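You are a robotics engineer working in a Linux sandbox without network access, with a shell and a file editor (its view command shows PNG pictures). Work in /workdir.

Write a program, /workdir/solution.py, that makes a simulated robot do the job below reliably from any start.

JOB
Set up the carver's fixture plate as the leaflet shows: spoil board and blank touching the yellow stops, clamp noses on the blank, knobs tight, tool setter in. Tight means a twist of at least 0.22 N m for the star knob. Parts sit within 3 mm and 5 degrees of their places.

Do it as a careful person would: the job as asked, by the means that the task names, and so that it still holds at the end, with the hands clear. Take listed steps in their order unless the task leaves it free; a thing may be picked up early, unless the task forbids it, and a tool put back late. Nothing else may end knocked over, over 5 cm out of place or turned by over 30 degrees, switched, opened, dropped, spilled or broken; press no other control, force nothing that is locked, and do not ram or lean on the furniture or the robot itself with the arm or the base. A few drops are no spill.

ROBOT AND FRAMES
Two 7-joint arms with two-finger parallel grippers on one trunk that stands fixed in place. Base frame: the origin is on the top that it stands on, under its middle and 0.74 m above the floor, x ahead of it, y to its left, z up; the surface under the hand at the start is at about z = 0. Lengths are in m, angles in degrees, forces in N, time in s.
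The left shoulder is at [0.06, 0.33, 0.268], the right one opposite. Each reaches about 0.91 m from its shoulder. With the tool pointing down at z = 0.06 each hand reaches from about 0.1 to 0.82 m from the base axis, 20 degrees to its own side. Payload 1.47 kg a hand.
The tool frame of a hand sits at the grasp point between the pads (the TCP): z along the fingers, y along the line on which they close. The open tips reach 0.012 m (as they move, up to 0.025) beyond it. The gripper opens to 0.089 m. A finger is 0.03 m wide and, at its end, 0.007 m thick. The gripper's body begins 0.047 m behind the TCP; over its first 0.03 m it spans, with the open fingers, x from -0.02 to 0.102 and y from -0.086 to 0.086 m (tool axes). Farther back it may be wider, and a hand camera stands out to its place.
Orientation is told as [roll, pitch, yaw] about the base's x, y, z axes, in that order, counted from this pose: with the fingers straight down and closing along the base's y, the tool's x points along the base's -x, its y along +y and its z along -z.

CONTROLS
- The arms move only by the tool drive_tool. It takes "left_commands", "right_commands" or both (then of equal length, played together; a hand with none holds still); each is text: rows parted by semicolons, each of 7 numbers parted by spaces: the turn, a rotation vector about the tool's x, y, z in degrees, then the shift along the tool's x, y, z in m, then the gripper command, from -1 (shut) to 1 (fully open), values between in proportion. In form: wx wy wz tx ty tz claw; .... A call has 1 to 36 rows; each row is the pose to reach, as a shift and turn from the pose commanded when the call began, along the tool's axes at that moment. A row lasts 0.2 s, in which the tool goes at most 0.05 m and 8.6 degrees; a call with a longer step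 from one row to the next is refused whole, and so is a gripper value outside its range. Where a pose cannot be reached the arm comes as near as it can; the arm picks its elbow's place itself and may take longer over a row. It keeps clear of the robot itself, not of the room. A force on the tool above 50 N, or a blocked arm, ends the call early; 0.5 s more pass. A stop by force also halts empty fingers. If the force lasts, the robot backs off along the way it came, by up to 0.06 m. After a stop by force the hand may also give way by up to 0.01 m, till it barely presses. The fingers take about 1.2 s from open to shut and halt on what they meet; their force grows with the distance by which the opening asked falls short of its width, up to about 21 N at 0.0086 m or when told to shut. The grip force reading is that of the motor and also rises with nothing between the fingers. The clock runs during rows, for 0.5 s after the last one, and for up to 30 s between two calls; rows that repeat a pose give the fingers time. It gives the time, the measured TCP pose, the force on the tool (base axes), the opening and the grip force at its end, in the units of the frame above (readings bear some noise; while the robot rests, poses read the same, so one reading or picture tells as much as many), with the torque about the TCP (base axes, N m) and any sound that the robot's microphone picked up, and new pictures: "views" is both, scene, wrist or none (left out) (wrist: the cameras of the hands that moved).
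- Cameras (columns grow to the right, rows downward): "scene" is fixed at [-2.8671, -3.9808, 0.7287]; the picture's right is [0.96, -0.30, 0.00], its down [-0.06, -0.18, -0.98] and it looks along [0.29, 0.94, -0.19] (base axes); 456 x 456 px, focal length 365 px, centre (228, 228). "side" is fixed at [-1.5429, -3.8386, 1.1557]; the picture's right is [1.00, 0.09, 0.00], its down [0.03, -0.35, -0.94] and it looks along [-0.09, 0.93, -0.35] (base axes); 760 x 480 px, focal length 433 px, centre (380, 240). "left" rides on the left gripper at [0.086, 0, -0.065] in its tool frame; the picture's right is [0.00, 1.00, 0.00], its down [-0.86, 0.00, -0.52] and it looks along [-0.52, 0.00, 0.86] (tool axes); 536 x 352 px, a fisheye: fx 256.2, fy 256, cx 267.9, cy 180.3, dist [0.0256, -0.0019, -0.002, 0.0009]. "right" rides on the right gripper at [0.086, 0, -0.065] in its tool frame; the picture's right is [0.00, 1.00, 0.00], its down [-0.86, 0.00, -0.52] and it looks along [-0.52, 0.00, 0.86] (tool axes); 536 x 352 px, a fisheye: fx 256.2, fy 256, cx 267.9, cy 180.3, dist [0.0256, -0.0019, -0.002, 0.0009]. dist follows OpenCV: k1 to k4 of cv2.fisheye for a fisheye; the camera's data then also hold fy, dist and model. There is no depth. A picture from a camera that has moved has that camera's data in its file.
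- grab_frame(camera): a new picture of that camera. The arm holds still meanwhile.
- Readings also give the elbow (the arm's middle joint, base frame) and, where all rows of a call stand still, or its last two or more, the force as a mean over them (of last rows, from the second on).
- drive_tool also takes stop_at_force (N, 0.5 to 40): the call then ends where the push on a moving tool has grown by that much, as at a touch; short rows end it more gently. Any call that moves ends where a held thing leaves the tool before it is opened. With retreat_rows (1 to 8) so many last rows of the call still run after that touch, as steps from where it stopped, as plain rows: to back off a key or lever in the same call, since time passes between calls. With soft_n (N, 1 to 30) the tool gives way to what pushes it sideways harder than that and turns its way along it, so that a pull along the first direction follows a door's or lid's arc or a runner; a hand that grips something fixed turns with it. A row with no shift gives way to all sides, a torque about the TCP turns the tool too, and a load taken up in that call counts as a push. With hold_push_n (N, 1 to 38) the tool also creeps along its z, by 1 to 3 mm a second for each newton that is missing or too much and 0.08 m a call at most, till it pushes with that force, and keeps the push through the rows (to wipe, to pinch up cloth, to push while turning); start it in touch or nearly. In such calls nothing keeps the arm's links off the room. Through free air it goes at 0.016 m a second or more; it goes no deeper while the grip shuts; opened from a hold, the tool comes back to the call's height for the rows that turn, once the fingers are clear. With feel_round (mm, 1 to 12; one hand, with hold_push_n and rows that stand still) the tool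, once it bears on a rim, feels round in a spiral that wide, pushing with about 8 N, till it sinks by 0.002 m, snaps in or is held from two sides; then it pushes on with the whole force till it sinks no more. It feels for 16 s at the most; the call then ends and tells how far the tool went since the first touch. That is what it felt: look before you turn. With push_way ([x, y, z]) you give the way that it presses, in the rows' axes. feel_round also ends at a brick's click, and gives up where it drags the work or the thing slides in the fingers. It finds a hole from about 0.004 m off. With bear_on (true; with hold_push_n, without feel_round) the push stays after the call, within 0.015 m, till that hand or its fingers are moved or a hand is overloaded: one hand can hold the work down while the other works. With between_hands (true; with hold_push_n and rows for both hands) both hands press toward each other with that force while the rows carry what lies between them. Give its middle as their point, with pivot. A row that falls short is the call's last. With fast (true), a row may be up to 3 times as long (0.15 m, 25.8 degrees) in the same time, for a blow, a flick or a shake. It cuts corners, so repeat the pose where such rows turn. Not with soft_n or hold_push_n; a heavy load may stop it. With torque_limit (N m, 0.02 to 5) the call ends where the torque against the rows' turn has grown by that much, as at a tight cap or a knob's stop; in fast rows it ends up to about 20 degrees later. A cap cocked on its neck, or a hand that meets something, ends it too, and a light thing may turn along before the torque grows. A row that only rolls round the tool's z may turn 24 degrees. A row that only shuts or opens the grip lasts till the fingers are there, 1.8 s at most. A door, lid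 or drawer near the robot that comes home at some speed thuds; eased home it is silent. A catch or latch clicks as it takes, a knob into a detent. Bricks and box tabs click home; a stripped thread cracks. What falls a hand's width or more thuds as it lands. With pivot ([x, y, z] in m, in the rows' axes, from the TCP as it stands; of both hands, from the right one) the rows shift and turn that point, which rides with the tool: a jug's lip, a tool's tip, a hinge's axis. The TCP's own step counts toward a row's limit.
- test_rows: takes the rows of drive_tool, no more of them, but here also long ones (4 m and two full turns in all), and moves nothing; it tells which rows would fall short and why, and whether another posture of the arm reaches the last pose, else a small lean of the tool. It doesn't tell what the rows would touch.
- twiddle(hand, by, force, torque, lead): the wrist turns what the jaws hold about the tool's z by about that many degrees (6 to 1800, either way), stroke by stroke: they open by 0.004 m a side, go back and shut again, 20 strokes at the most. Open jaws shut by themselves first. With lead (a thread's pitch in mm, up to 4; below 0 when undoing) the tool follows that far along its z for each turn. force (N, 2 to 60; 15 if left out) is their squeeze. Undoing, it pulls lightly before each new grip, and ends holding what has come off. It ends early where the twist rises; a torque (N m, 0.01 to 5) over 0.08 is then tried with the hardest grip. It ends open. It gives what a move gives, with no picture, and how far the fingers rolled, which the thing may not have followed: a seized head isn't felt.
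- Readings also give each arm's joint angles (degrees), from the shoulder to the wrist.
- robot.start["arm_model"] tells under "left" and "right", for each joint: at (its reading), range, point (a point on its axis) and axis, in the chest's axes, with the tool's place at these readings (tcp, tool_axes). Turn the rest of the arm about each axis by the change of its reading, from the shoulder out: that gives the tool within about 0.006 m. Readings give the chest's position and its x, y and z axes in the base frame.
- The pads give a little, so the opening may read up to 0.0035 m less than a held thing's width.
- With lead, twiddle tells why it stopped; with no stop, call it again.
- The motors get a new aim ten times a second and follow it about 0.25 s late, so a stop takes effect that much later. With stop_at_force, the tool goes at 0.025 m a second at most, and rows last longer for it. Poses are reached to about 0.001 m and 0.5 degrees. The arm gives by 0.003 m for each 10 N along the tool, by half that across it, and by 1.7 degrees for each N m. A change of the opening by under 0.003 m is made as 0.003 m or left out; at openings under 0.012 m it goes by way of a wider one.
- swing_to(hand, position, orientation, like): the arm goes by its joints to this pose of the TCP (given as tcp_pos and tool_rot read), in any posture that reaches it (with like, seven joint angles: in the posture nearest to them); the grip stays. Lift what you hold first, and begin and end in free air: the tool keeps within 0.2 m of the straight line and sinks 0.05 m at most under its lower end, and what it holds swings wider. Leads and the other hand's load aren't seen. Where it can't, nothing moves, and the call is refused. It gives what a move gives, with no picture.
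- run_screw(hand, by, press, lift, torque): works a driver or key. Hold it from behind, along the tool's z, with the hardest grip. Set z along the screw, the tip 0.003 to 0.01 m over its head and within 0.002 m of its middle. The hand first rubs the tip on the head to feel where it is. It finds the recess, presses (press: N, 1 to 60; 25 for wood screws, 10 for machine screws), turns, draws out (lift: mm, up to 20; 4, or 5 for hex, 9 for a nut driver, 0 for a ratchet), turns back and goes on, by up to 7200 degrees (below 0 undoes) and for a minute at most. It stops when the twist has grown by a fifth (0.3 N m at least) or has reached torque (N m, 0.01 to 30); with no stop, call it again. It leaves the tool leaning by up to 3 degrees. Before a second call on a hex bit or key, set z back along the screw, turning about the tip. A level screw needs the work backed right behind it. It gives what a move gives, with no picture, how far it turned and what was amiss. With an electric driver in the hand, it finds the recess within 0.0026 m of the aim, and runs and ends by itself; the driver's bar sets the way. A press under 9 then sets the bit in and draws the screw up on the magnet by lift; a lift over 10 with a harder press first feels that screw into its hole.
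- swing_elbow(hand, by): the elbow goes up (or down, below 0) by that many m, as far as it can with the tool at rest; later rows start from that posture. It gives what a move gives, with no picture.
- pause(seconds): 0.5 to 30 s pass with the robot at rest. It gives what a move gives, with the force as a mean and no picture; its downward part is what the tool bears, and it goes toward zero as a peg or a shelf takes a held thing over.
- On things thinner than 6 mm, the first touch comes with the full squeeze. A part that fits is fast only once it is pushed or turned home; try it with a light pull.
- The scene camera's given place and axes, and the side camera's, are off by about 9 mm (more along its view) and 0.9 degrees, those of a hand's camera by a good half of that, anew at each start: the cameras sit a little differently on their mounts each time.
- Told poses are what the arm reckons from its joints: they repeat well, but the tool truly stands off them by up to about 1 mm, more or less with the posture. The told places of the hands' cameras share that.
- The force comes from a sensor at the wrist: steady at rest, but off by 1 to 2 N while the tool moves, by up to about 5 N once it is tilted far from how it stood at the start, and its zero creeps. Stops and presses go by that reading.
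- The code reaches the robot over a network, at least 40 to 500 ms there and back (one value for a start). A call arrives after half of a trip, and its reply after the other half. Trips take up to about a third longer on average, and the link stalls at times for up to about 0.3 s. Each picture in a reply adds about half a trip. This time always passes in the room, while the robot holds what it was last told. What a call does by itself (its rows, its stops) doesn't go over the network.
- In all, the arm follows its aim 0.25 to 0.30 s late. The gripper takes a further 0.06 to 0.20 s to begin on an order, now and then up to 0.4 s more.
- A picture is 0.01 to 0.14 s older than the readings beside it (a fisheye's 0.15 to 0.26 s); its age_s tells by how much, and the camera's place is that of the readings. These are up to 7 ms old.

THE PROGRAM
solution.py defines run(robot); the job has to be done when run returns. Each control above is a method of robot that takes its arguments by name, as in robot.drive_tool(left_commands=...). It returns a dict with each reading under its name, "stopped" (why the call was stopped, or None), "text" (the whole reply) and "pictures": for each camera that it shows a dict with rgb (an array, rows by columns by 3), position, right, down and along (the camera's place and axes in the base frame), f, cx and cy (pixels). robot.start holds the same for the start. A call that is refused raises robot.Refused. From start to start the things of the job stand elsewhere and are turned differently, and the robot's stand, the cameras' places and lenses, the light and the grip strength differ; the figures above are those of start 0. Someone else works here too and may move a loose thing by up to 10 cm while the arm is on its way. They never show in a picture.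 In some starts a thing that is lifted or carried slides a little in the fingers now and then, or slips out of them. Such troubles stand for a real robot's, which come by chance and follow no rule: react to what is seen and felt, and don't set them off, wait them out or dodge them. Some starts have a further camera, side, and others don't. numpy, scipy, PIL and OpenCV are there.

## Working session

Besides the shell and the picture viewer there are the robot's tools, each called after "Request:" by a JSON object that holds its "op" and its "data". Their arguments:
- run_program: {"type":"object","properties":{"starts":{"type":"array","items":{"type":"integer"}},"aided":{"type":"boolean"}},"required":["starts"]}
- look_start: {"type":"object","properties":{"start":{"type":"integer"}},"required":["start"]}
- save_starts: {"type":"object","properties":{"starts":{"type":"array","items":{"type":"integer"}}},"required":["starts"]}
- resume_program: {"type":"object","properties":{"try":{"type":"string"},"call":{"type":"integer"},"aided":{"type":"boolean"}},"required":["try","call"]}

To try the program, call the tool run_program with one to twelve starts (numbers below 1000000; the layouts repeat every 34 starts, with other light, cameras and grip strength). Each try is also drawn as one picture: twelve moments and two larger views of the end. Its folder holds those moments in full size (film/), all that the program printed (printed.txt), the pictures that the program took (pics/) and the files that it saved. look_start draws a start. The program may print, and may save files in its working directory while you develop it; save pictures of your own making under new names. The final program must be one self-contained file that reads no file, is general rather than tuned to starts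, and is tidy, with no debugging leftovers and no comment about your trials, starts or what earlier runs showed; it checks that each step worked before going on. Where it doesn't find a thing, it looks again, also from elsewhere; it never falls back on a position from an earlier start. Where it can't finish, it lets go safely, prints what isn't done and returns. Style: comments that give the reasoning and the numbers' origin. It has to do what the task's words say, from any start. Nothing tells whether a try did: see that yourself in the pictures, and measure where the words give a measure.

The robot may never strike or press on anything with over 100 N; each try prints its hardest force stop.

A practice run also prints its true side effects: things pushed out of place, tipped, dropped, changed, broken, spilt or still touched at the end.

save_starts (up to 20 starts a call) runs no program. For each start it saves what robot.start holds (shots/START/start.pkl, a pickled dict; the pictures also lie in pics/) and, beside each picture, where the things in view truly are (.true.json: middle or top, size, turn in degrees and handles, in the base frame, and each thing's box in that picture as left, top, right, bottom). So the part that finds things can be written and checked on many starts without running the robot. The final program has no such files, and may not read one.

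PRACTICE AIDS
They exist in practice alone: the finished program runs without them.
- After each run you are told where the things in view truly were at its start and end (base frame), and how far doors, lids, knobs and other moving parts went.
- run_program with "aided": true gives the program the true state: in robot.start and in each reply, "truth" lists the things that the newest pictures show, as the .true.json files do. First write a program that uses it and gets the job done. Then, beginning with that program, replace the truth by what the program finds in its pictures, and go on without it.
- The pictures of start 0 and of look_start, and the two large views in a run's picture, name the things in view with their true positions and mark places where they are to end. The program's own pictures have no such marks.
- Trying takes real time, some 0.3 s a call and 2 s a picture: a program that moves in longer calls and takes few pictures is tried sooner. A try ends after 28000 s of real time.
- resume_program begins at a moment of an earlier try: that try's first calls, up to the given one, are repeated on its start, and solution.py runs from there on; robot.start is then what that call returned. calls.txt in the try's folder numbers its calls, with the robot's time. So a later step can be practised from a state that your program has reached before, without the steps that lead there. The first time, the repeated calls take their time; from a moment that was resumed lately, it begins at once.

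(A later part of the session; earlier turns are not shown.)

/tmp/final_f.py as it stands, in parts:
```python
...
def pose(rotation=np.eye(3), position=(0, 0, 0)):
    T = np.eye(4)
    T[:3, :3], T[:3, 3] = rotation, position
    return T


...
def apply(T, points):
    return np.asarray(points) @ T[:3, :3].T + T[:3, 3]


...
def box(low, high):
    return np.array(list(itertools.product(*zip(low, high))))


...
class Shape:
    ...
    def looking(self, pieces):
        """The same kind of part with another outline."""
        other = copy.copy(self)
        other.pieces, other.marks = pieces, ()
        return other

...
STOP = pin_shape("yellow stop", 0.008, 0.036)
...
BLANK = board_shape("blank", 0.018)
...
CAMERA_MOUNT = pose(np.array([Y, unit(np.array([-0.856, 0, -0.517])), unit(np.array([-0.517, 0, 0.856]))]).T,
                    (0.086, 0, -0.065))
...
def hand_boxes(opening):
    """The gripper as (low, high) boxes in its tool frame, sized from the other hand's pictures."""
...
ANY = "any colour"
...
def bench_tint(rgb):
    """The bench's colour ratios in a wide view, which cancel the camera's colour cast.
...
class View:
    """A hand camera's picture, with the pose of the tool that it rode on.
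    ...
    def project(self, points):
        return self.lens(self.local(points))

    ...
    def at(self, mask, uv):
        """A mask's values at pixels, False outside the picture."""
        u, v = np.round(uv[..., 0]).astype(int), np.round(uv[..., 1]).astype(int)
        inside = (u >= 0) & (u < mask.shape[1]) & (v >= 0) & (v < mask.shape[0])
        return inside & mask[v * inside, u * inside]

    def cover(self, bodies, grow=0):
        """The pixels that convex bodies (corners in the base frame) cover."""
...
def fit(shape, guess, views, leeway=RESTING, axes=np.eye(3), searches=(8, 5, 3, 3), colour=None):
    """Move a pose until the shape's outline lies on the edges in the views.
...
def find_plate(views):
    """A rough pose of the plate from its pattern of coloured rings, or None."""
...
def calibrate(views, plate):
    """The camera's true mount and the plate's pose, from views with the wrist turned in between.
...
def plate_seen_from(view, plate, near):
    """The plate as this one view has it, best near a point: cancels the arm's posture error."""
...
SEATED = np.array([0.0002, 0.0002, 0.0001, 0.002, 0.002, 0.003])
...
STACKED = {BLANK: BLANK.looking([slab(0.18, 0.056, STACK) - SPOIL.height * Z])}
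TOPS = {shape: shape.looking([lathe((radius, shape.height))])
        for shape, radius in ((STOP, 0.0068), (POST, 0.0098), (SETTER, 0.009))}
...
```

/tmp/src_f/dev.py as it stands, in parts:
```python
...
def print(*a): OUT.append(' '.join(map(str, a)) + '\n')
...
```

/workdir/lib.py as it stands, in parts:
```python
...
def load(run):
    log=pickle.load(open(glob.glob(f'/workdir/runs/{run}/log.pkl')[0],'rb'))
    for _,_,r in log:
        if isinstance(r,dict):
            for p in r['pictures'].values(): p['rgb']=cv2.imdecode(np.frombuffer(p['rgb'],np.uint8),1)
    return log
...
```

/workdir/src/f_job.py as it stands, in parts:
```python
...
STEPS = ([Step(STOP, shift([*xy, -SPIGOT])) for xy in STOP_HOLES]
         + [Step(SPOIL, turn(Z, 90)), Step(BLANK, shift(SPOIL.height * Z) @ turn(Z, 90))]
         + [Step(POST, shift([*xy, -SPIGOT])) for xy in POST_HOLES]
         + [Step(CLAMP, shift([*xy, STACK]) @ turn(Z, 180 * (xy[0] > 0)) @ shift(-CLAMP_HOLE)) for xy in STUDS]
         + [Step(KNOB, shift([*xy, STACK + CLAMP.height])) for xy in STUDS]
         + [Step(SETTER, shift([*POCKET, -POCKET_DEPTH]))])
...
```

View /workdir/v/e.png

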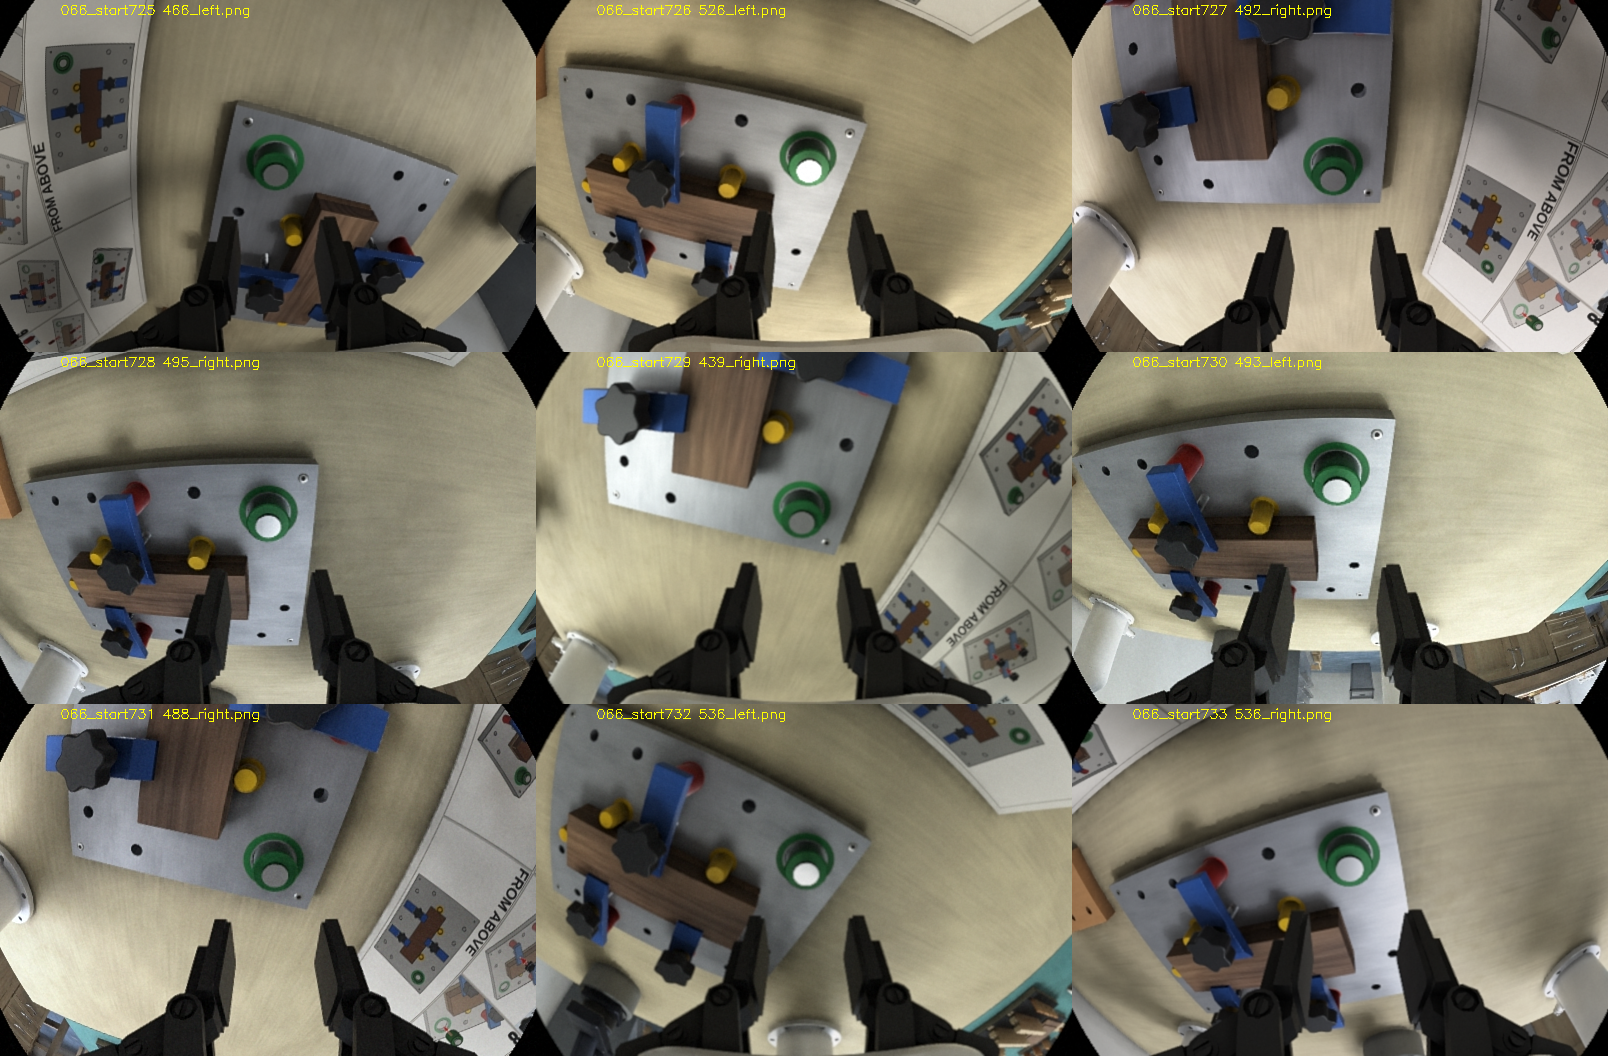

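```bash
cd /workdir && sed -n 1,330p src/b_vision.py
```

```text
# --------------------------------------------------------------------------------------- seeing

ANY = "any colour"


def sample(image, uv):
    uv = uv.astype(np.float32)
    flat = uv.reshape(len(uv), -1, 2)
    out = cv2.remap(image, flat[..., 0], flat[..., 1], cv2.INTER_LINEAR, borderMode=cv2.BORDER_REPLICATE)
    return out.reshape(uv.shape[:-1] + image.shape[2:])


def chroma(rgb):
    """Log ratios red/green and green/blue, which shade leaves alone, and log brightness."""
    log = np.log(cv2.GaussianBlur(rgb.astype(np.float32), (0, 0), 0.8) + 3)
    return log[..., 0] - log[..., 1], log[..., 1] - log[..., 2], log[..., 1]


def bench_tint(rgb):
    """The bench's colour ratios in a wide view, which cancel the camera's colour cast.

    Nearly all of such a view is grey or the yellower bench, so the two are split on green/blue.
    """
    a, b, light = chroma(rgb)
    pale = (abs(a - 0.1) < 0.3) & (abs(b - 0.12) < 0.33) & (light > np.log(60))
    a, b = a[pale], b[pale]
    split = np.percentile(b, [5, 95]).mean()
    for _ in range(6):
        split = (np.median(b[b > split]) + np.median(b[b <= split])) / 2
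    return np.median(a[b > split]), np.median(b[b > split])


class View:
    """A hand camera's picture, with the pose of the tool that it rode on.

    The images derived from it take 12 MB, so only those in use are kept; copies of a view share them.
    """

    def __init__(self, picture, side, tool, mount, tint):
        self.rgb = np.asarray(picture["rgb"])
        self.focal = np.array([picture["f"], picture.get("fy", picture["f"])])
        self.centre = np.array([picture["cx"], picture["cy"]])
        self.dist = np.asarray(picture["dist"])
        self.side, self.tool, self.tint = side, tool, tint
        self.set_mount(mount)
        # The lens draws a circle of about 280 px; outside it the picture is black.
        v, u = np.indices(self.rgb.shape[:2])
        self.clear = np.hypot(u - self.centre[0], v - self.centre[1]) < 1.03 * self.focal[0]
        self.clear[:2] = self.clear[-2:] = self.clear[:, :2] = self.clear[:, -2:] = False
        self.on_bench = self.clear.copy()
        self.painted = {}

    def __hash__(self):
        return id(self.rgb)

    def __eq__(self, other):
        return self.rgb is other.rgb

    @functools.lru_cache(4)
    def colours(self):
        """The two colour ratios against the bench's, and the brightness."""
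        a, b, light = chroma(self.rgb)
        return a - self.tint[0], b - self.tint[1], light

    @functools.lru_cache(4)
    def linear(self):
        """Blur mixes light linearly, so edges are located in gamma-free values."""
        return cv2.GaussianBlur((self.rgb.astype(np.float32) / 255) ** 2.2, (0, 0), 0.5)

    def set_mount(self, mount):
        self.T = self.tool @ mount
        self.eye = self.T[:3, 3]

    def local(self, points):
        return (np.asarray(points) - self.eye) @ self.T[:3, :3]

    def lens(self, local):
        r = np.hypot(local[..., 0], local[..., 1]) + 1e-12
        theta = np.minimum(np.arctan2(r, local[..., 2]), 1.6)
        bent = theta * np.polyval([*self.dist[::-1], 1], theta ** 2)
        return self.centre + self.focal * local[..., :2] * (bent / r)[..., None]

    def project(self, points):
        return self.lens(self.local(points))

    def ground(self, uv, level):
        """Where the rays through pixels meet a level plane; rays that miss it end far away."""
        d = (np.asarray(uv) - self.centre) / self.focal
        bent = theta = norm(d, axis=-1, keepdims=True) + 1e-12
        for _ in range(4):
            theta = bent / np.polyval([*self.dist[::-1], 1], theta ** 2)
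        ray = np.concatenate([d / bent * np.sin(theta), np.cos(theta)], -1) @ self.T[:3, :3].T
        return self.eye + ray * (level - self.eye[2]) / np.minimum(ray[..., 2:], -1e-3)

    def at(self, mask, uv):
        """A mask's values at pixels, False outside the picture."""
        u, v = np.round(uv[..., 0]).astype(int), np.round(uv[..., 1]).astype(int)
        inside = (u >= 0) & (u < mask.shape[1]) & (v >= 0) & (v < mask.shape[0])
        return inside & mask[v * inside, u * inside]

    def cover(self, bodies, grow=0):
        """The pixels that convex bodies (corners in the base frame) cover."""
        mask = np.zeros(self.clear.shape, np.uint8)
        for corners in bodies:
            local = self.local(corners)
            if local[:, 2].max() < 0.005:
                continue
            local[:, 2] = np.maximum(local[:, 2], 0.005)
            rim = local[cv2.convexHull((local[:, :2] / local[:, 2:]).astype(np.float32), returnPoints=False)[:, 0]]
            # Straight edges bend in a fisheye, so each is drawn in pieces.
            t = np.linspace(0, 1, 2 + 60 // len(rim), endpoint=False)[:, None]
            rim = (rim[:, None] * (1 - t) + np.roll(rim, -1, 0)[:, None] * t).reshape(-1, 3)
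            cv2.fillPoly(mask, [np.round(self.lens(rim) * 8).astype(np.int32)], 1, shift=3)
        return cv2.dilate(mask, disc(grow)) > 0

    @functools.lru_cache(12)
    def mask(self, shape):
        """How much each pixel looks like the shape's colour, from 0 to 1.

        The limits lie between the parts' typical ratios against the bench: yellow (0.2, 1.4),
        red (1.3, -0.1), blue (-0.6, -0.8), green (-0.85, 0.35), wood (0.2, 0.1), any grey
        (-0.1, -0.25). They lean toward grey because glare pales the colours.
        """
        a, b, _ = self.colours()
        if shape.kind is STOP:
            return ramp(b - 0.6 * np.maximum(a, 0), 0.3, 0.55) * ramp(a, -0.35, -0.2) * ramp(a, 0.7, 0.5)
        if shape.kind is POST:
            return ramp(a - 0.8 * b, 0.35, 0.6) * ramp(a, 0.22, 0.38)
        if shape.kind is CLAMP:
            return ramp(-a - b, 0.55, 0.8) * ramp(-b, 0.33, 0.45)
        if shape.kind is SETTER:
            return ramp(b - a, 0.08, 0.28) * ramp(-a, 0.1, 0.24)
        if shape.kind is KNOB:
            return self.knob_mask()
        return ramp(a - 0.25 * b, 0.05, 0.11) * ramp(a, 0.5, 0.38) * ramp(b, 0.55, 0.42)

    def knob_mask(self):
        """A knob is colourless and darker than what lies round it; in glare only a little darker.

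        Its sides take the bench's tint, but are 1.7 darker (log units) where shadows are 1.1 at most.
        Toppled, it shows its hub, as yellow as a stop; the star is taken to go on behind that.
        """
        a, b, light = self.colours()
        small = cv2.resize(light, None, fx=0.25, fy=0.25, interpolation=cv2.INTER_AREA)
        around = cv2.morphologyEx(small, cv2.MORPH_CLOSE, np.ones((25, 25), np.uint8))
        darker = cv2.resize(around, light.shape[::-1]) - light
        grey = ramp(np.hypot(a + 0.09, b + 0.25), 0.26, 0.16)
        on_bench = ramp(darker, 0.12, 0.3) * ramp(-b, 0.09, 0.17) * self.on_bench
        side = ramp(darker, 1.15, 1.45) * ramp(np.hypot(a + 0.03, b + 0.08), 0.2, 0.12)
        star = np.maximum(grey * np.maximum(ramp(darker, 0.55, 0.85), on_bench), side)
        closed = cv2.morphologyEx(star, cv2.MORPH_CLOSE, np.ones((41, 41), np.uint8))
        return np.maximum(star, np.minimum(closed, cv2.dilate(self.mask(STOP), disc(3))))

    def wood_kind(self, patch):
        """Against the bench round it, the blank is 0.0 yellower and 0.5 darker (log units),
        the spoil board 0.06 and 0.25, the block 0.19 and 0.05."""
        a, b, light = self.colours()
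        around = (cv2.dilate(patch.astype(np.uint8), disc(14)) > 0) & self.clear & self.on_bench
        around &= (abs(a) < 0.06) & (abs(b) < 0.12)
        tone = np.median(b[patch])
        if around.sum() > 50:
            darker = np.percentile(light[around], 70) - np.median(light[patch])
            tone += 0.08 * (0.38 - darker) - np.median(b[around])
        return BLANK if tone < 0.028 else SPOIL if tone < 0.135 else BLOCK

    def edges(self, shape, uv, normal, search):
        """How far along each outward normal the shape's colour ends (px), and where it does.

        In place of a shape, DARK asks for the end of a dark patch and ANY for any change of colour.
        """
        steps = np.arange(-search - 3, search + 3.1, 0.5)
        along = uv[:, None] + normal[:, None] * steps[:, None]
        if shape is ANY:
            values = np.dstack([sample(image, along) for image in self.colours()]) * (1, 1, 0.6)
        else:
            values = sample(self.colours()[2], along) / -0.6 if shape is DARK else sample(self.mask(shape), along)
        total = np.cumsum(values, 1)
        k = np.arange(6, len(steps) - 6)
        drop = (total[:, k - 1] - total[:, k - 5] - total[:, k + 4] + total[:, k]) / 4
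        if shape is ANY:
            change = norm(drop, axis=2)
            drop = (change == maximum_filter1d(change, 7, axis=1)) * change / (change + 0.08)
        best = (drop - 0.15 * abs(steps[k]) / search).argmax(1)
        offset, found = steps[k][best], drop[np.arange(len(uv)), best] > 0.5
        # The true edge lies where the colour is half way from the inside's to the outside's.
        for _ in range(2):
            across = offset[:, None] + np.linspace(-2.5, 2.5, 11)
            colours = sample(self.linear(), uv[:, None] + normal[:, None] * across[..., None])
            span = colours[:, :1] - colours[:, -1:]
            share = ((colours - colours[:, -1:]) * span).sum(2) / ((span ** 2).sum(2) + 1e-9)
            share = np.clip(share, 0, 1)
            offset = offset + np.clip(0.5 * (share.sum(1) - 0.5) - 2.5, -1, 1)
        return offset, found

    def marks(self, shape, T):
        """The shape's marks that face the camera."""
        sight = unit(self.eye - apply(T, shape.middle)) @ T[:3, :3]
        return [corners for corners, facing in shape.marks if sight @ facing > 0.15]

    def outline(self, shape, T):
        """Points (part frame) on the visible outline, their pixels and their outward normals.

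        The setter's glossy side may mirror the bench, so the green's inner edge round its button counts too.
        """
        pieces = shape.pieces + [mark[mark[:, 2] == shape.height] for mark in self.marks(shape, T) if shape is SETTER]
        local = [self.local(apply(T, piece)) for piece in pieces]
        flat = [self.focal * p[:, :2] / np.maximum(p[:, 2:], 0.01) for p in local]
        hulls = [cv2.convexHull(p.astype(np.float32), returnPoints=False)[:, 0] for p in flat]
        rims = [p[hull] for p, hull in zip(flat, hulls)]
        sides = [np.roll(rim, -1, 0) - rim for rim in rims]
        points, ahead = [], []
        for n, (piece, hull) in enumerate(zip(pieces, hulls)):
            sense = 1 if n < len(shape.pieces) else -1
            ends = np.r_[0, np.cumsum(norm(sides[n], axis=1))]
            spots = np.arange(0.5, ends[-1], max(1.5, ends[-1] / 250))
            i = np.searchsorted(ends, spots) - 1
            t = ((spots - ends[i]) / (ends[i + 1] - ends[i]))[:, None]
            spot, free = rims[n][i] + t * sides[n][i], np.ones(len(i), bool)
            for m in set(range(len(rims))) - {n}:
                outward = unit(sides[m])[:, ::-1] * (1, -1)
                free &= sense * ((spot[:, None] - rims[m]) * outward).sum(2).max(1) > 0.7
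            start, end = piece[hull[i]], piece[np.roll(hull, -1)[i]]
            points.append((start + t * (end - start))[free])
            ahead.append(points[-1] + sense * 0.0005 * unit(end - start)[free])
        points = np.vstack(points)
        uv = self.project(apply(T, points))
        normal = unit(self.project(apply(T, np.vstack(ahead))) - uv)[:, ::-1] * (1, -1)
        seen = self.at(self.usable(shape), uv)
        return points[seen], uv[seen], normal[seen]

    def usable(self, shape):
        """Pixels that are neither hidden nor painted in the shape's colour."""
        return self.clear & ~self.painted[shape.kind] if shape.kind in self.painted else self.clear

    def silhouette(self, shape, T):
        """The shape's own colour as a small 0/1 picture, and that picture's top left pixel."""
        rims = [self.project(apply(T, piece)) for piece in shape.pieces]
        if shape.radius > 0.08:
            rims = [self.project(apply(T, shape.skin[::7]))]
        origin = np.floor(np.vstack(rims).min(0)).astype(int)
        size = np.ceil(np.vstack(rims).max(0)).astype(int) - origin + 1
        image = np.zeros(size[::-1], np.float32)
        marks = [self.project(apply(T, corners)) for corners in self.marks(shape, T)]
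        for value, group in ((1, rims), (0, marks)):
            for rim in group:
                cv2.fillConvexPoly(image, cv2.convexHull(np.round((rim - origin) * 8).astype(np.int32)), value, shift=3)
        return image, origin

    def agreement(self, shape, T):
        """Shares of the silhouette that are in sight (over paint, by half), and of those that have the colour."""
        image, origin = self.silhouette(shape, T)
        uv = np.argwhere(image > 0)[:, ::-1] + origin
        clear, uv = self.at(self.clear, uv).sum(), uv[self.at(self.usable(shape), uv)]
        return ((clear + len(uv)) / max(2 * image.sum(), 1),
                self.mask(shape)[uv[:, 1], uv[:, 0]].mean() if len(uv) else 0.0)


# How far a pose may stray from its first guess: shifts along, then turns (radians) about x, y, z.
RESTING = np.array([0.05, 0.05, 0.0003, 0.004, 0.004, 0.5])
ANYHOW = np.array([0.05, 0.05, 0.006, 0.3, 0.3, 0.5])
ANYWHERE = np.array([0.05, 0.05, 0.02, 0.5, 0.5, 0.5])


def fit(shape, guess, views, leeway=RESTING, axes=np.eye(3), searches=(8, 5, 3, 3), colour=None):
    """Move a pose until the shape's outline lies on the edges in the views.

    Returns the pose and its misfit: 0 if every outline point has an edge on it, 1 if none has
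    one within 1.5 px. Blur fattens or thins a shape, so each view gets an outline width of its
    own; all but the last may also slip a little, as the arm's error differs with its posture.
    """
    T, state = guess, np.zeros(6 + 3 * len(views))
    pivot = apply(guess, shape.middle)
    prior = np.r_[leeway, [0.3, 0.4, 0.4] * (len(views) - 1), 0.3, 0.01, 0.01] ** -2.0
    for search in (*searches, None):
        rows, gaps, total = [], [], 0
        for n, view in enumerate(views):
            points, uv, normal = view.outline(shape, T)
            if len(points) < 8:
                continue
            own = np.kron(np.eye(len(views))[n], np.c_[np.ones(len(uv)), normal])
            offset, found = view.edges(colour or shape, uv + normal * (own @ state[6:])[:, None], normal, search or 3)
            total += len(points)
            world = apply(T, points)
            moves = [*axes.T, *(np.cross(axis, world - apply(T, shape.middle)) for axis in axes.T)]
            slopes = [((view.project(world + 1e-5 * move) - uv) * normal).sum(1) / 1e-5 for move in moves]
            rows.append(np.c_[np.transpose(slopes), own][found])
            gaps.append(offset[found])
        if not rows:
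            return T, 1.0
        rows, gaps = np.vstack(rows), np.concatenate(gaps)
        if search is None:
            return T, 1 - np.maximum(1 - (gaps / 1.5) ** 2, 0).sum() / total
        step = np.zeros(len(state))
        for scale in (search, search / 2, search / 4, search / 5):
            # Neighbouring edge points err together, so each counts as if it were good to 1 px only.
            weight = 1 / (1 + ((gaps - rows @ step) / scale) ** 2) ** 2
            step = np.linalg.solve(rows.T * weight @ rows + np.diag(prior), rows.T @ (weight * gaps) - prior * state)
        state += step
        T = (shift(pivot + axes @ state[:3]) @ pose(Rotation.from_rotvec(axes @ state[3:6]).as_matrix())
             @ shift(-pivot) @ guess)


def blobs(mask, least):
    """(pixels, middle) of each patch of a mask that is at least so large, the largest first."""
    _, labels, stats, middles = cv2.connectedComponentsWithStats(mask.astype(np.uint8))
    order = 1 + np.argsort(-stats[1:, cv2.CC_STAT_AREA])
    return [(labels == k, middles[k]) for k in order if stats[k, cv2.CC_STAT_AREA] >= least]


def guess_poses(view, shape, patch, levels, rests):
    """The few resting poses that best account for a patch of colour, each with its rarity."""
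    pixels = np.argwhere(patch)[:, ::-1]
    low, high, middle = pixels.min(0), pixels.max(0), pixels.mean(0)
    rim = int(1.3 * shape.radius * view.focal[0] / norm(view.ground(middle, max(levels)) - view.eye)) + 4
    # A covered pixel counts +1 if it belongs to the patch, -1 if it has another colour, 0 if hidden.
    evidence = np.where(patch, 1, np.minimum(2 * view.mask(shape) - 1, 0)) * view.usable(shape)
    evidence = np.pad(evidence.astype(np.float32), rim)[low[1]:high[1] + 2 * rim + 1, low[0]:high[0] + 2 * rim + 1]
    scored = []
    for level, (turned, yaws, rarity) in itertools.product(levels, rests):
        for yaw in yaws:
            rest, uv, score = turn(Z, yaw) @ turned, middle, 0
            height = apply(shape.resting(rest, (0, 0), level), shape.middle)[2]
            # Seen aslant, a board's outline changes so much with its place that it is drawn anew where it matched.
            for _ in range(3 if shape in WOODS else 1):
                image, origin = view.silhouette(shape, shape.resting(rest, view.ground(uv, height), level))
                if (np.array(image.shape) <= evidence.shape).all():
                    _, score, _, corner = cv2.minMaxLoc(cv2.matchTemplate(evidence, image, cv2.TM_CCORR))
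                    uv = uv + low - rim + corner - origin
            scored.append((score * (1 - rarity), shape.resting(rest, view.ground(uv, height), level),
                           rarity + 0.1 * (level > min(levels))))
```

```bash
cd /workdir && grep -n -A32 "^def plate_seen_from" src/b_vision.py; grep -n -A45 "^def calibrate" src/b_vision.py; grep -n -A22 "^class Part" src/b_vision.py; ls runs/066_start730/pics | grep png | sort -n | tr '\n' ' '; grep -n twiddle runs/066_start730/calls.txt | tr '\n' ';'
```

```text
530:def plate_seen_from(view, plate, near):
531-    """The plate as this one view has it, best near a point: cancels the arm's posture error."""
532-    rows, gaps = [], []
533-    for xy, radius, shape in CIRCLES:
534-        uv = sight_circle(view, plate, xy, radius, shape)
535-        if uv is not None:
536-            spot = apply(plate, [*xy, 0])
537-            error = 0.2 + 4 * norm((spot - near)[:2])
538-            rows.append((view.project(spot + 1e-4 * np.eye(3)) - view.project(spot)).T / 1e-4 / error)
539-            gaps.append((uv - view.project(spot)) / error)
540-    if len(rows) < 2:
541-        return plate
542-    rows, gaps = np.vstack(rows), np.concatenate(gaps)
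543-    # The arm is told to within about 1 mm, and most of that is already in its own calibration.
544-    move = least_squares(lambda d: np.r_[rows @ d - gaps, d / (0.001, 0.001, 0.0005)], np.zeros(3),
545-                         x_scale=0.001, loss="soft_l1").x
546-    return shift(move) @ plate
547-
548-
549-def bench_share(views, points):
550-    """For points on the bench's level: how often they have its colour, and how often they are seen."""
551-    hits, seen = 0, 0
552-    for view in views:
553-        uv = view.project(points)
554-        visible = view.at(view.clear, uv)
555-        a, b, _ = view.colours()
556-        hits = hits + (visible & view.at((abs(a) < 0.11) & (abs(b) < 0.125), uv))
557-        seen = seen + visible
558-    return hits, seen
559-
560-
561-def bench_edge(views, start, direction, across):
562-    """How far from start the bench's colour reaches along a direction, over a strip across it."""
497:def calibrate(views, plate):
498-    """The camera's true mount and the plate's pose, from views with the wrist turned in between.
499-
500-    A mount error turns with the wrist while the plate stays put, which tells the two apart; the
501-    rings' known spacing gives the camera's height. Returns the mount, the plate and the rms (px).
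502-    """
503-    def unpack(v):
504-        return (CAMERA_MOUNT @ pose(Rotation.from_rotvec(v[3:6]).as_matrix(), v[:3]),
505-                shift([v[6], v[7], 0]) @ plate @ turn(Z, np.degrees(v[8])))
506-
507-    def gaps(v):
508-        mount, found = unpack(v)
509-        for view in views:
510-            view.set_mount(mount)
511-        errors = [view.project(apply(found, [*xy, 0])) - uv for view, xy, uv in sightings]
512-        return np.r_[np.ravel(errors), v[:3] / 0.01, v[3:6] / 0.02]
513-
514-    sightings, v = [], np.zeros(9)
515-    for view in views:
516-        rough = find_plate([view])
517-        if rough is not None:
518-            sightings += [(view, xy, uv) for xy, radius, shape in RINGS
519-                          if (uv := sight_circle(view, rough, xy, radius, shape)) is not None]
520-    for _ in range(3):
521-        if len(sightings) < 12:
522-            return None, None, np.inf
523-        result = least_squares(gaps, v, x_scale=0.001, loss="soft_l1", f_scale=0.4)
524-        v, errors = result.x, gaps(result.x)[:-6]
525-        sightings = [(view, xy, uv) for view in views for xy, radius, shape in CIRCLES
526-                     if (uv := sight_circle(view, unpack(v)[1], xy, radius, shape)) is not None]
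527-    return *unpack(v), np.sqrt(np.mean(errors ** 2))
528-
529-
530-def plate_seen_from(view, plate, near):
531-    """The plate as this one view has it, best near a point: cancels the arm's posture error."""
532-    rows, gaps = [], []
533-    for xy, radius, shape in CIRCLES:
534-        uv = sight_circle(view, plate, xy, radius, shape)
535-        if uv is not None:
536-            spot = apply(plate, [*xy, 0])
537-            error = 0.2 + 4 * norm((spot - near)[:2])
538-            rows.append((view.project(spot + 1e-4 * np.eye(3)) - view.project(spot)).T / 1e-4 / error)
539-            gaps.append((uv - view.project(spot)) / error)
540-    if len(rows) < 2:
541-        return plate
542-    rows, gaps = np.vstack(rows), np.concatenate(gaps)
374:class Part:
375-    """One thing on the bench, in the pose that best suits the views that show it.
376-
377-    held: its pose in the tool frame while it is in a hand; place: its pose on the plate once fitted;
378-    picked: the poses from which it has been picked up so far; dropped: it is a board that may lie at any slant.
379-    """
380-
381-    def __init__(self, shape, guesses, views, askew=()):
382-        self.shape, self.held, self.place, self.picked = shape, None, None, []
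383-        self.settle(guesses, views, askew)
384-
385-    def settle(self, guesses, views, askew=(), may_lean=False):
386-        """Take the best of the resting guesses; where none suits well, also of the rough ones in askew."""
387-        def tried(guess, rarity, leeway):
388-            T, misfit = fit(self.shape, guess, views, leeway, searches=(24, 14) * (leeway is ANYWHERE) + (8, 5, 3, 3))
389-            # It cannot have sunk into what it lies on.
390-            T = shift(max(self.shape.lowest(guess) * (leeway is RESTING) - self.shape.lowest(T), 0) * Z) @ T
391-            T = T @ self.shape.reversed if self.shape in BOARDS and T[2, 2] < 0 else T
392-            doubt = hole_doubt(views[-1], T) if self.shape is CLAMP else 0
393-            # A dropped board seldom ends wholly above the spoil board's top.
394-            doubt += 0.25 * ramp(self.shape.lowest(T) - PLATE_TOP, 0.012, 0.03) * (leeway is ANYWHERE)
395-            if self.shape in (KNOB, SETTER):
396-                both = (T, T @ self.shape.reversed) if abs(T[2, 2]) < 0.3 else (T,)
000_left.png 000_right.png 000_scene.png 000_side.png 005_right.png 008_right.png 010_right.png 013_right.png 019_left.png 021_left.png 024_left.png 027_left.png 030_left.png 032_left.png 037_left.png 040_left.png 045_right.png 050_left.png 058_left.png 063_left.png 072_left.png 076_left.png 084_left.png 088_left.png 097_left.png 101_left.png 108_left.png 112_left.png 121_left.png 128_right.png 136_right.png 141_right.png 154_right.png 158_right.png 160_right.png 163_right.png 169_right.png 174_right.png 198_right.png 201_right.png 204_right.png 211_right.png 215_right.png 242_right.png 244_right.png 247_right.png 254_right.png 258_right.png 266_right.png 269_right.png 276_right.png 280_right.png 287_right.png 291_right.png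 296_right.png 301_right.png 308_right.png 312_right.png 319_right.png 323_right.png 330_right.png 332_right.png 339_right.png 343_right.png 350_right.png 353_right.png 358_right.png 362_right.png 370_right.png 372_right.png 375_right.png 380_right.png 385_right.png 393_right.png 396_right.png 402_right.png 407_right.png 420_right.png 423_right.png 429_right.png 433_right.png 445_right.png 450_left.png 457_left.png 461_left.png 473_left.png 476_left.png 482_left.png 487_left.png 493_left.png 360:360 801.2 s twiddle;361:361 866.0 s twiddle;362:362 902.2 s twiddle;363:363 915.0 s twiddle;383:383 1005.6 s twiddle;384:384 1071.3 s twiddle;385:385 1098.5 s twiddle;386:386 1111.5 s twiddle;408:408 1214.9 s twiddle;409:409 1282.1 s twiddle;410:410 1309.7 s twiddle;411:411 1322.5 s twiddle;
```

```bash
cd /workdir && cat > t110.py <<'EOF'
# blank's and end stop's offsets over a clean run, from saved pictures
from lib import *
import json
def pics(run):
    out=[]
    for p in sorted(glob.glob(f'runs/{run}/pics/*.png'),key=lambda p:int(os.path.basename(p).split('_')[0])):
        n,side=os.path.basename(p)[:-4].split('_')
        if side in('left','right'): out.append((int(n),side,p))
    return out
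import json
def mk(p,side,mount,tint,nominal):
    j=json.load(open(p[:-3]+'json'));j['rgb']=cv2.imread(p)[...,::-1].copy()
    R=Rotation.from_matrix(np.array([j['right'],j['down'],j['along']]).T).as_matrix()
    tool=pose(R,j['position'])@inv(nominal)
    v=View(j,side,tool,mount,tint)
    v.clear&=~v.cover([apply(tool,box(*s)) for o in (0.02,0.03,0.04,0.05,0.064) for s in hand_boxes(o)[:9]],2)
    return v
TOPF=BLANK.looking([box((-0.09,-0.028,0.0179),(0.09,0.028,0.018))])
def go(run,first):
    P=pics(run);tint={s:bench_tint(cv2.imread(p)[...,::-1]) for n,s,p in P if n==0}
    plate=find_plate([mk(p,s,CAMERA_MOUNT,tint[s],CAMERA_MOUNT) for n,s,p in P if n==0])
    M={}
    for side in('right','left'):
        vs=[mk(p,s,CAMERA_MOUNT,tint[s],CAMERA_MOUNT) for n,s,p in P if n>0 and s==side][:4]
        M[side]=calibrate(vs,plate)
    print(run,[(s,M[s][1][:2,3],round(M[s][2],2)) for s in M])
    for n,s,p in P:
        if n<first: continue
        v=mk(p,s,M[s][0],tint[s],CAMERA_MOUNT);pl=M[s][1]
        mid=apply(pl,[0,0,0.02])
        if norm(v.eye-mid)>0.27: continue
        pl=plate_seen_from(v,pl,mid)
        place=pl@STEPS[4].place
        ends=v.at(v.clear,v.project(apply(pl,[[0,.09,.028],[0,-.09,.028]])))
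        if not ends.any(): continue
        T,m=fit(TOPF,place,[v],SEATED*(15,15,1,1,1,3),searches=(5,4,3,2),colour=ANY)
        T2,m2=fit(STACKED[BLANK],place,[v],searches=(10,6,3,3))
        sp=pl@STEPS[0].place
        T3,m3=fit(TOPS[STOP],sp,[v],SEATED*(15,15,1,1,1,1),searches=(6,4,3,2),colour=ANY)
        if m<0.75: print(n,s[0],'ends',ends*1,'top',np.round((T-place)[:2,3]*1000,1),round(m,2),'stack',np.round((T2-place)[:2,3]*1000,1),round(m2,2),'stop',np.round((T3-sp)[:2,3]*1000,1),round(m3,2))
for a in sys.argv[1:]:
    r,f=a.split(':');go(r,int(f))
EOF
export OMP_NUM_THREADS=1; python3 t110.py 066_start730:230 066_start729:170 061_start712:230 2>&1 | cut -c1-150
```

```text
066_start730 [('right', array([ 0.332 , -0.1023]), np.float64(0.13)), ('left', array([ 0.3335, -0.1013]), np.float64(0.17))]
242 r ends [1 1] top [ 0.4 -0.6] 0.23 stack [ 0.7 -0.6] 0.27 stop [-0.   0.3] 0.09
244 r ends [1 1] top [ 0.4 -0.6] 0.24 stack [ 0.7 -0.6] 0.25 stop [0.  0.3] 0.08
258 r ends [0 1] top [ 0.6 -0.3] 0.42 stack [ 1.4 -0.2] 0.32 stop [0. 0.] 1.0
266 r ends [0 1] top [ 1.  -0.5] 0.06 stack [ 1.2 -0.3] 0.18 stop [0. 0.] 1.0
280 r ends [1 1] top [ 0.3 -0.6] 0.12 stack [ 0.3 -0.7] 0.1 stop [0.1 1.1] 0.32
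287 r ends [1 1] top [ 0.4 -0.5] 0.14 stack [ 0.4 -0.8] 0.11 stop [0.3 0.7] 0.4
323 r ends [0 1] top [ 0.4 -0.5] 0.09 stack [ 0.4 -0.6] 0.09 stop [0. 0.] 1.0
330 r ends [0 1] top [ 0.6 -0.2] 0.11 stack [ 0.5 -0.3] 0.09 stop [0. 0.] 1.0
343 r ends [0 1] top [0.2 0.1] 0.49 stack [ 0.9 -0.3] 0.48 stop [0.2 0. ] 0.04
350 r ends [0 1] top [ 1.  -0.4] 0.27 stack [ 1.  -0.4] 0.31 stop [0.4 0. ] 0.05
353 r ends [0 1] top [ 1.4 -1.2] 0.33 stack [ 1.4 -0.3] 0.12 stop [0. 0.] 1.0
362 r ends [1 1] top [ 0.3 -0.4] 0.23 stack [ 0.7 -0.5] 0.21 stop [-0.   0.8] 0.08
370 r ends [1 1] top [ 0.2 -0.7] 0.26 stack [ 0.7 -0.6] 0.23 stop [-0.2  0.5] 0.16
372 r ends [1 1] top [ 0.5 -0.6] 0.2 stack [ 0.9 -0.1] 0.25 stop [0.1 0.4] 0.38
385 r ends [1 1] top [ 0.7 -0.7] 0.21 stack [ 0.7 -0.6] 0.22 stop [-0.2  0.4] 0.14
393 r ends [1 1] top [ 0.5 -0.7] 0.26 stack [ 0.5 -0.7] 0.27 stop [-0.1  0.3] 0.15
407 r ends [1 0] top [ 0.5 -0.7] 0.29 stack [ 1.  -0.9] 0.4 stop [-0.1  0.5] 0.05
420 r ends [1 0] top [ 0.7 -0.4] 0.29 stack [ 1.1 -0.4] 0.39 stop [0.2 0.5] 0.05
433 r ends [1 0] top [0.1 1. ] 0.61 stack [ 0.9 -1.9] 0.5 stop [-0.1  0.6] 0.32
445 r ends [1 0] top [ 0.5 -0.6] 0.36 stack [ 0.5 -0.6] 0.35 stop [0.3 0.4] 0.06
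461 l ends [1 0] top [ 0.  -0.8] 0.44 stack [ 1.  -0.7] 0.47 stop [0.3 0.5] 0.26
473 l ends [1 0] top [-0.  -1.1] 0.36 stack [ 0.7 -0.6] 0.39 stop [-0.1  0.6] 0.22
487 l ends [1 1] top [ 1.1 -0.8] 0.37 stack [ 1.2 -0.4] 0.46 stop [0.3 0.1] 0.21
493 l ends [1 1] top [ 1.1 -1.9] 0.37 stack [ 1.  -0.4] 0.4 stop [-0.1  2.4] 0.08
066_start729 [('right', array([0.334 , 0.1988]), np.float64(0.15)), ('left', array([0.3333, 0.1976]), np.float64(0.15))]
206 l ends [1 1] top [ 0.6 -0.5] 0.16 stack [ 1.  -0.3] 0.23 stop [-0.3  0.5] 0.11
208 l ends [1 1] top [ 0.6 -0.5] 0.14 stack [ 1.1 -0.2] 0.23 stop [-0.3  0.6] 0.1
224 l ends [0 1] top [ 0.6 -0.4] 0.29 stack [ 1.1 -0.2] 0.35 stop [0. 0.] 1.0
231 l ends [0 1] top [ 0.9 -0.5] 0.07 stack [ 1.3 -0.3] 0.24 stop [0. 0.] 1.0
263 l ends [0 1] top [ 0.  -0.3] 0.05 stack [ 1.5 -0.2] 0.36 stop [0. 0.] 1.0
267 l ends [1 1] top [ 0.6 -1.5] 0.16 stack [ 0.6 -0.6] 0.15 stop [-0.4  0.6] 0.14
275 l ends [1 1] top [ 0.7 -1.4] 0.15 stack [ 0.6 -0.5] 0.15 stop [-0.   0.8] 0.23
311 l ends [1 1] top [ 0.6 -0.3] 0.2 stack [ 1.  -0.3] 0.26 stop [-0.4  1. ] 0.07
318 l ends [1 1] top [ 0.7 -0.5] 0.23 stack [ 1.1 -0.3] 0.32 stop [-0.2  0.8] 0.03
331 l ends [1 1] top [ 0.7 -0.7] 0.25 stack [ 1.1 -0.5] 0.28 stop [-0.4  0.4] 0.12
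338 l ends [1 1] top [ 0.7 -0.7] 0.29 stack [ 1.1 -0.5] 0.34 stop [-0.3  0.2] 0.14
352 l ends [1 0] top [ 0.7 -0.4] 0.35 stack [ 1.4 -0.6] 0.55 stop [0.  0.7] 0.04
365 l ends [0 1] top [ 1.1 -0.6] 0.3 stack [ 1.8 -0.3] 0.48 stop [0. 0.] 1.0
381 r ends [1 0] top [ 0.4 -0.4] 0.45 stack [0.1 0.8] 0.39 stop [-0.3  0.8] 0.14
394 r ends [1 0] top [ 0.7 -0.5] 0.33 stack [ 0.7 -0.4] 0.32 stop [-0.1  0.9] 0.04
407 r ends [0 1] top [0.7 0.1] 0.39 stack [0.6 0.1] 0.38 stop [0. 0.] 1.0
420 r ends [1 1] top [ 1.3 -0.7] 0.39 stack [ 1.  -0.8] 0.41 stop [-0.3  0.5] 0.09
433 r ends [0 1] top [ 0.9 -0.6] 0.27 stack [ 1.4 -0.2] 0.32 stop [0. 0.] 1.0
439 r ends [0 1] top [ 0.7 -0.5] 0.25 stack [ 1.2 -0.2] 0.33 stop [0. 0.] 1.0
061_start712 [('right', array([0.3321, 0.1977]), np.float64(0.15)), ('left', array([0.3329, 0.1984]), np.float64(0.16))]
234 l ends [0 1] top [ 0.7 -1.2] 0.28 stack [ 1.6 -0.8] 0.44 stop [0. 0.] 1.0
242 l ends [0 1] top [ 0.7 -1. ] 0.03 stack [ 1.3 -0.6] 0.26 stop [0. 0.] 1.0
299 l ends [1 0] top [ 0.1 -0.2] 0.15 stack [ 0.6 -0.3] 0.25 stop [-0.1 -0. ] 0.1
376 r ends [1 0] top [-0.3 -1.3] 0.36 stack [ 0.7 -0.9] 0.25 stop [-0.4  0. ] 0.21
383 r ends [1 0] top [ 0.  -1.2] 0.21 stack [ 0.7 -0.7] 0.12 stop [-0.1  0.1] 0.2
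398 r ends [1 1] top [-0.9  0.1] 0.29 stack [ 0.6 -0.9] 0.1 stop [-0.2 -0.4] 0.19
406 r ends [1 1] top [-0.9 -0. ] 0.36 stack [ 0.8 -0.9] 0.16 stop [-0.4 -0.4] 0.22
418 r ends [1 1] top [ 0.6 -1. ] 0.24 stack [ 0.4 -1. ] 0.24 stop [-0.1  0.1] 0.05
426 r ends [1 1] top [ 0.5 -0.9] 0.25 stack [ 0.4 -1. ] 0.26 stop [-0.2 -0.2] 0.06
441 l ends [1 0] top [-0.6 -1.9] 0.55 stack [ 0.8 -1.1] 0.47 stop [-0.5 -0.1] 0.17
443 l ends [1 0] top [ 0.9 -2. ] 0.54 stack [ 0.8 -1.1] 0.47 stop [-0.3 -0.4] 0.27
453 l ends [1 0] top [ 0.1 -1.7] 0.39 stack [ 0.7 -1.1] 0.28 stop [-0.3  0.2] 0.24
465 l ends [0 1] top [ 0.7 -1.2] 0.32 stack [ 0.3 -1.4] 0.3 stop [0. 0.] 1.0
490 l ends [0 1] top [ 0.4 -0.5] 0.35 stack [ 0.7 -0.6] 0.33 stop [0. 0.] 1.0
502 l ends [1 1] top [ 0.1 -0.8] 0.36 stack [ 0.7 -0.9] 0.36 stop [-0.3 -0.6] 0.23
505 l ends [1 0] top [-1.5 -1.4] 0.63 stack [ 0.4 -5. ] 0.77 stop [ -8.2 -11.2] 0.78
534 l ends [1 1] top [ 0.7 -2.5] 0.3 stack [ 0.7 -1. ] 0.27 stop [ 0.1 -0.2] 0.23
546 l ends [0 1] top [ 0.5 -1.1] 0.27 stack [ 0.7 -0.1] 0.28 stop [0. 0.] 1.0
```

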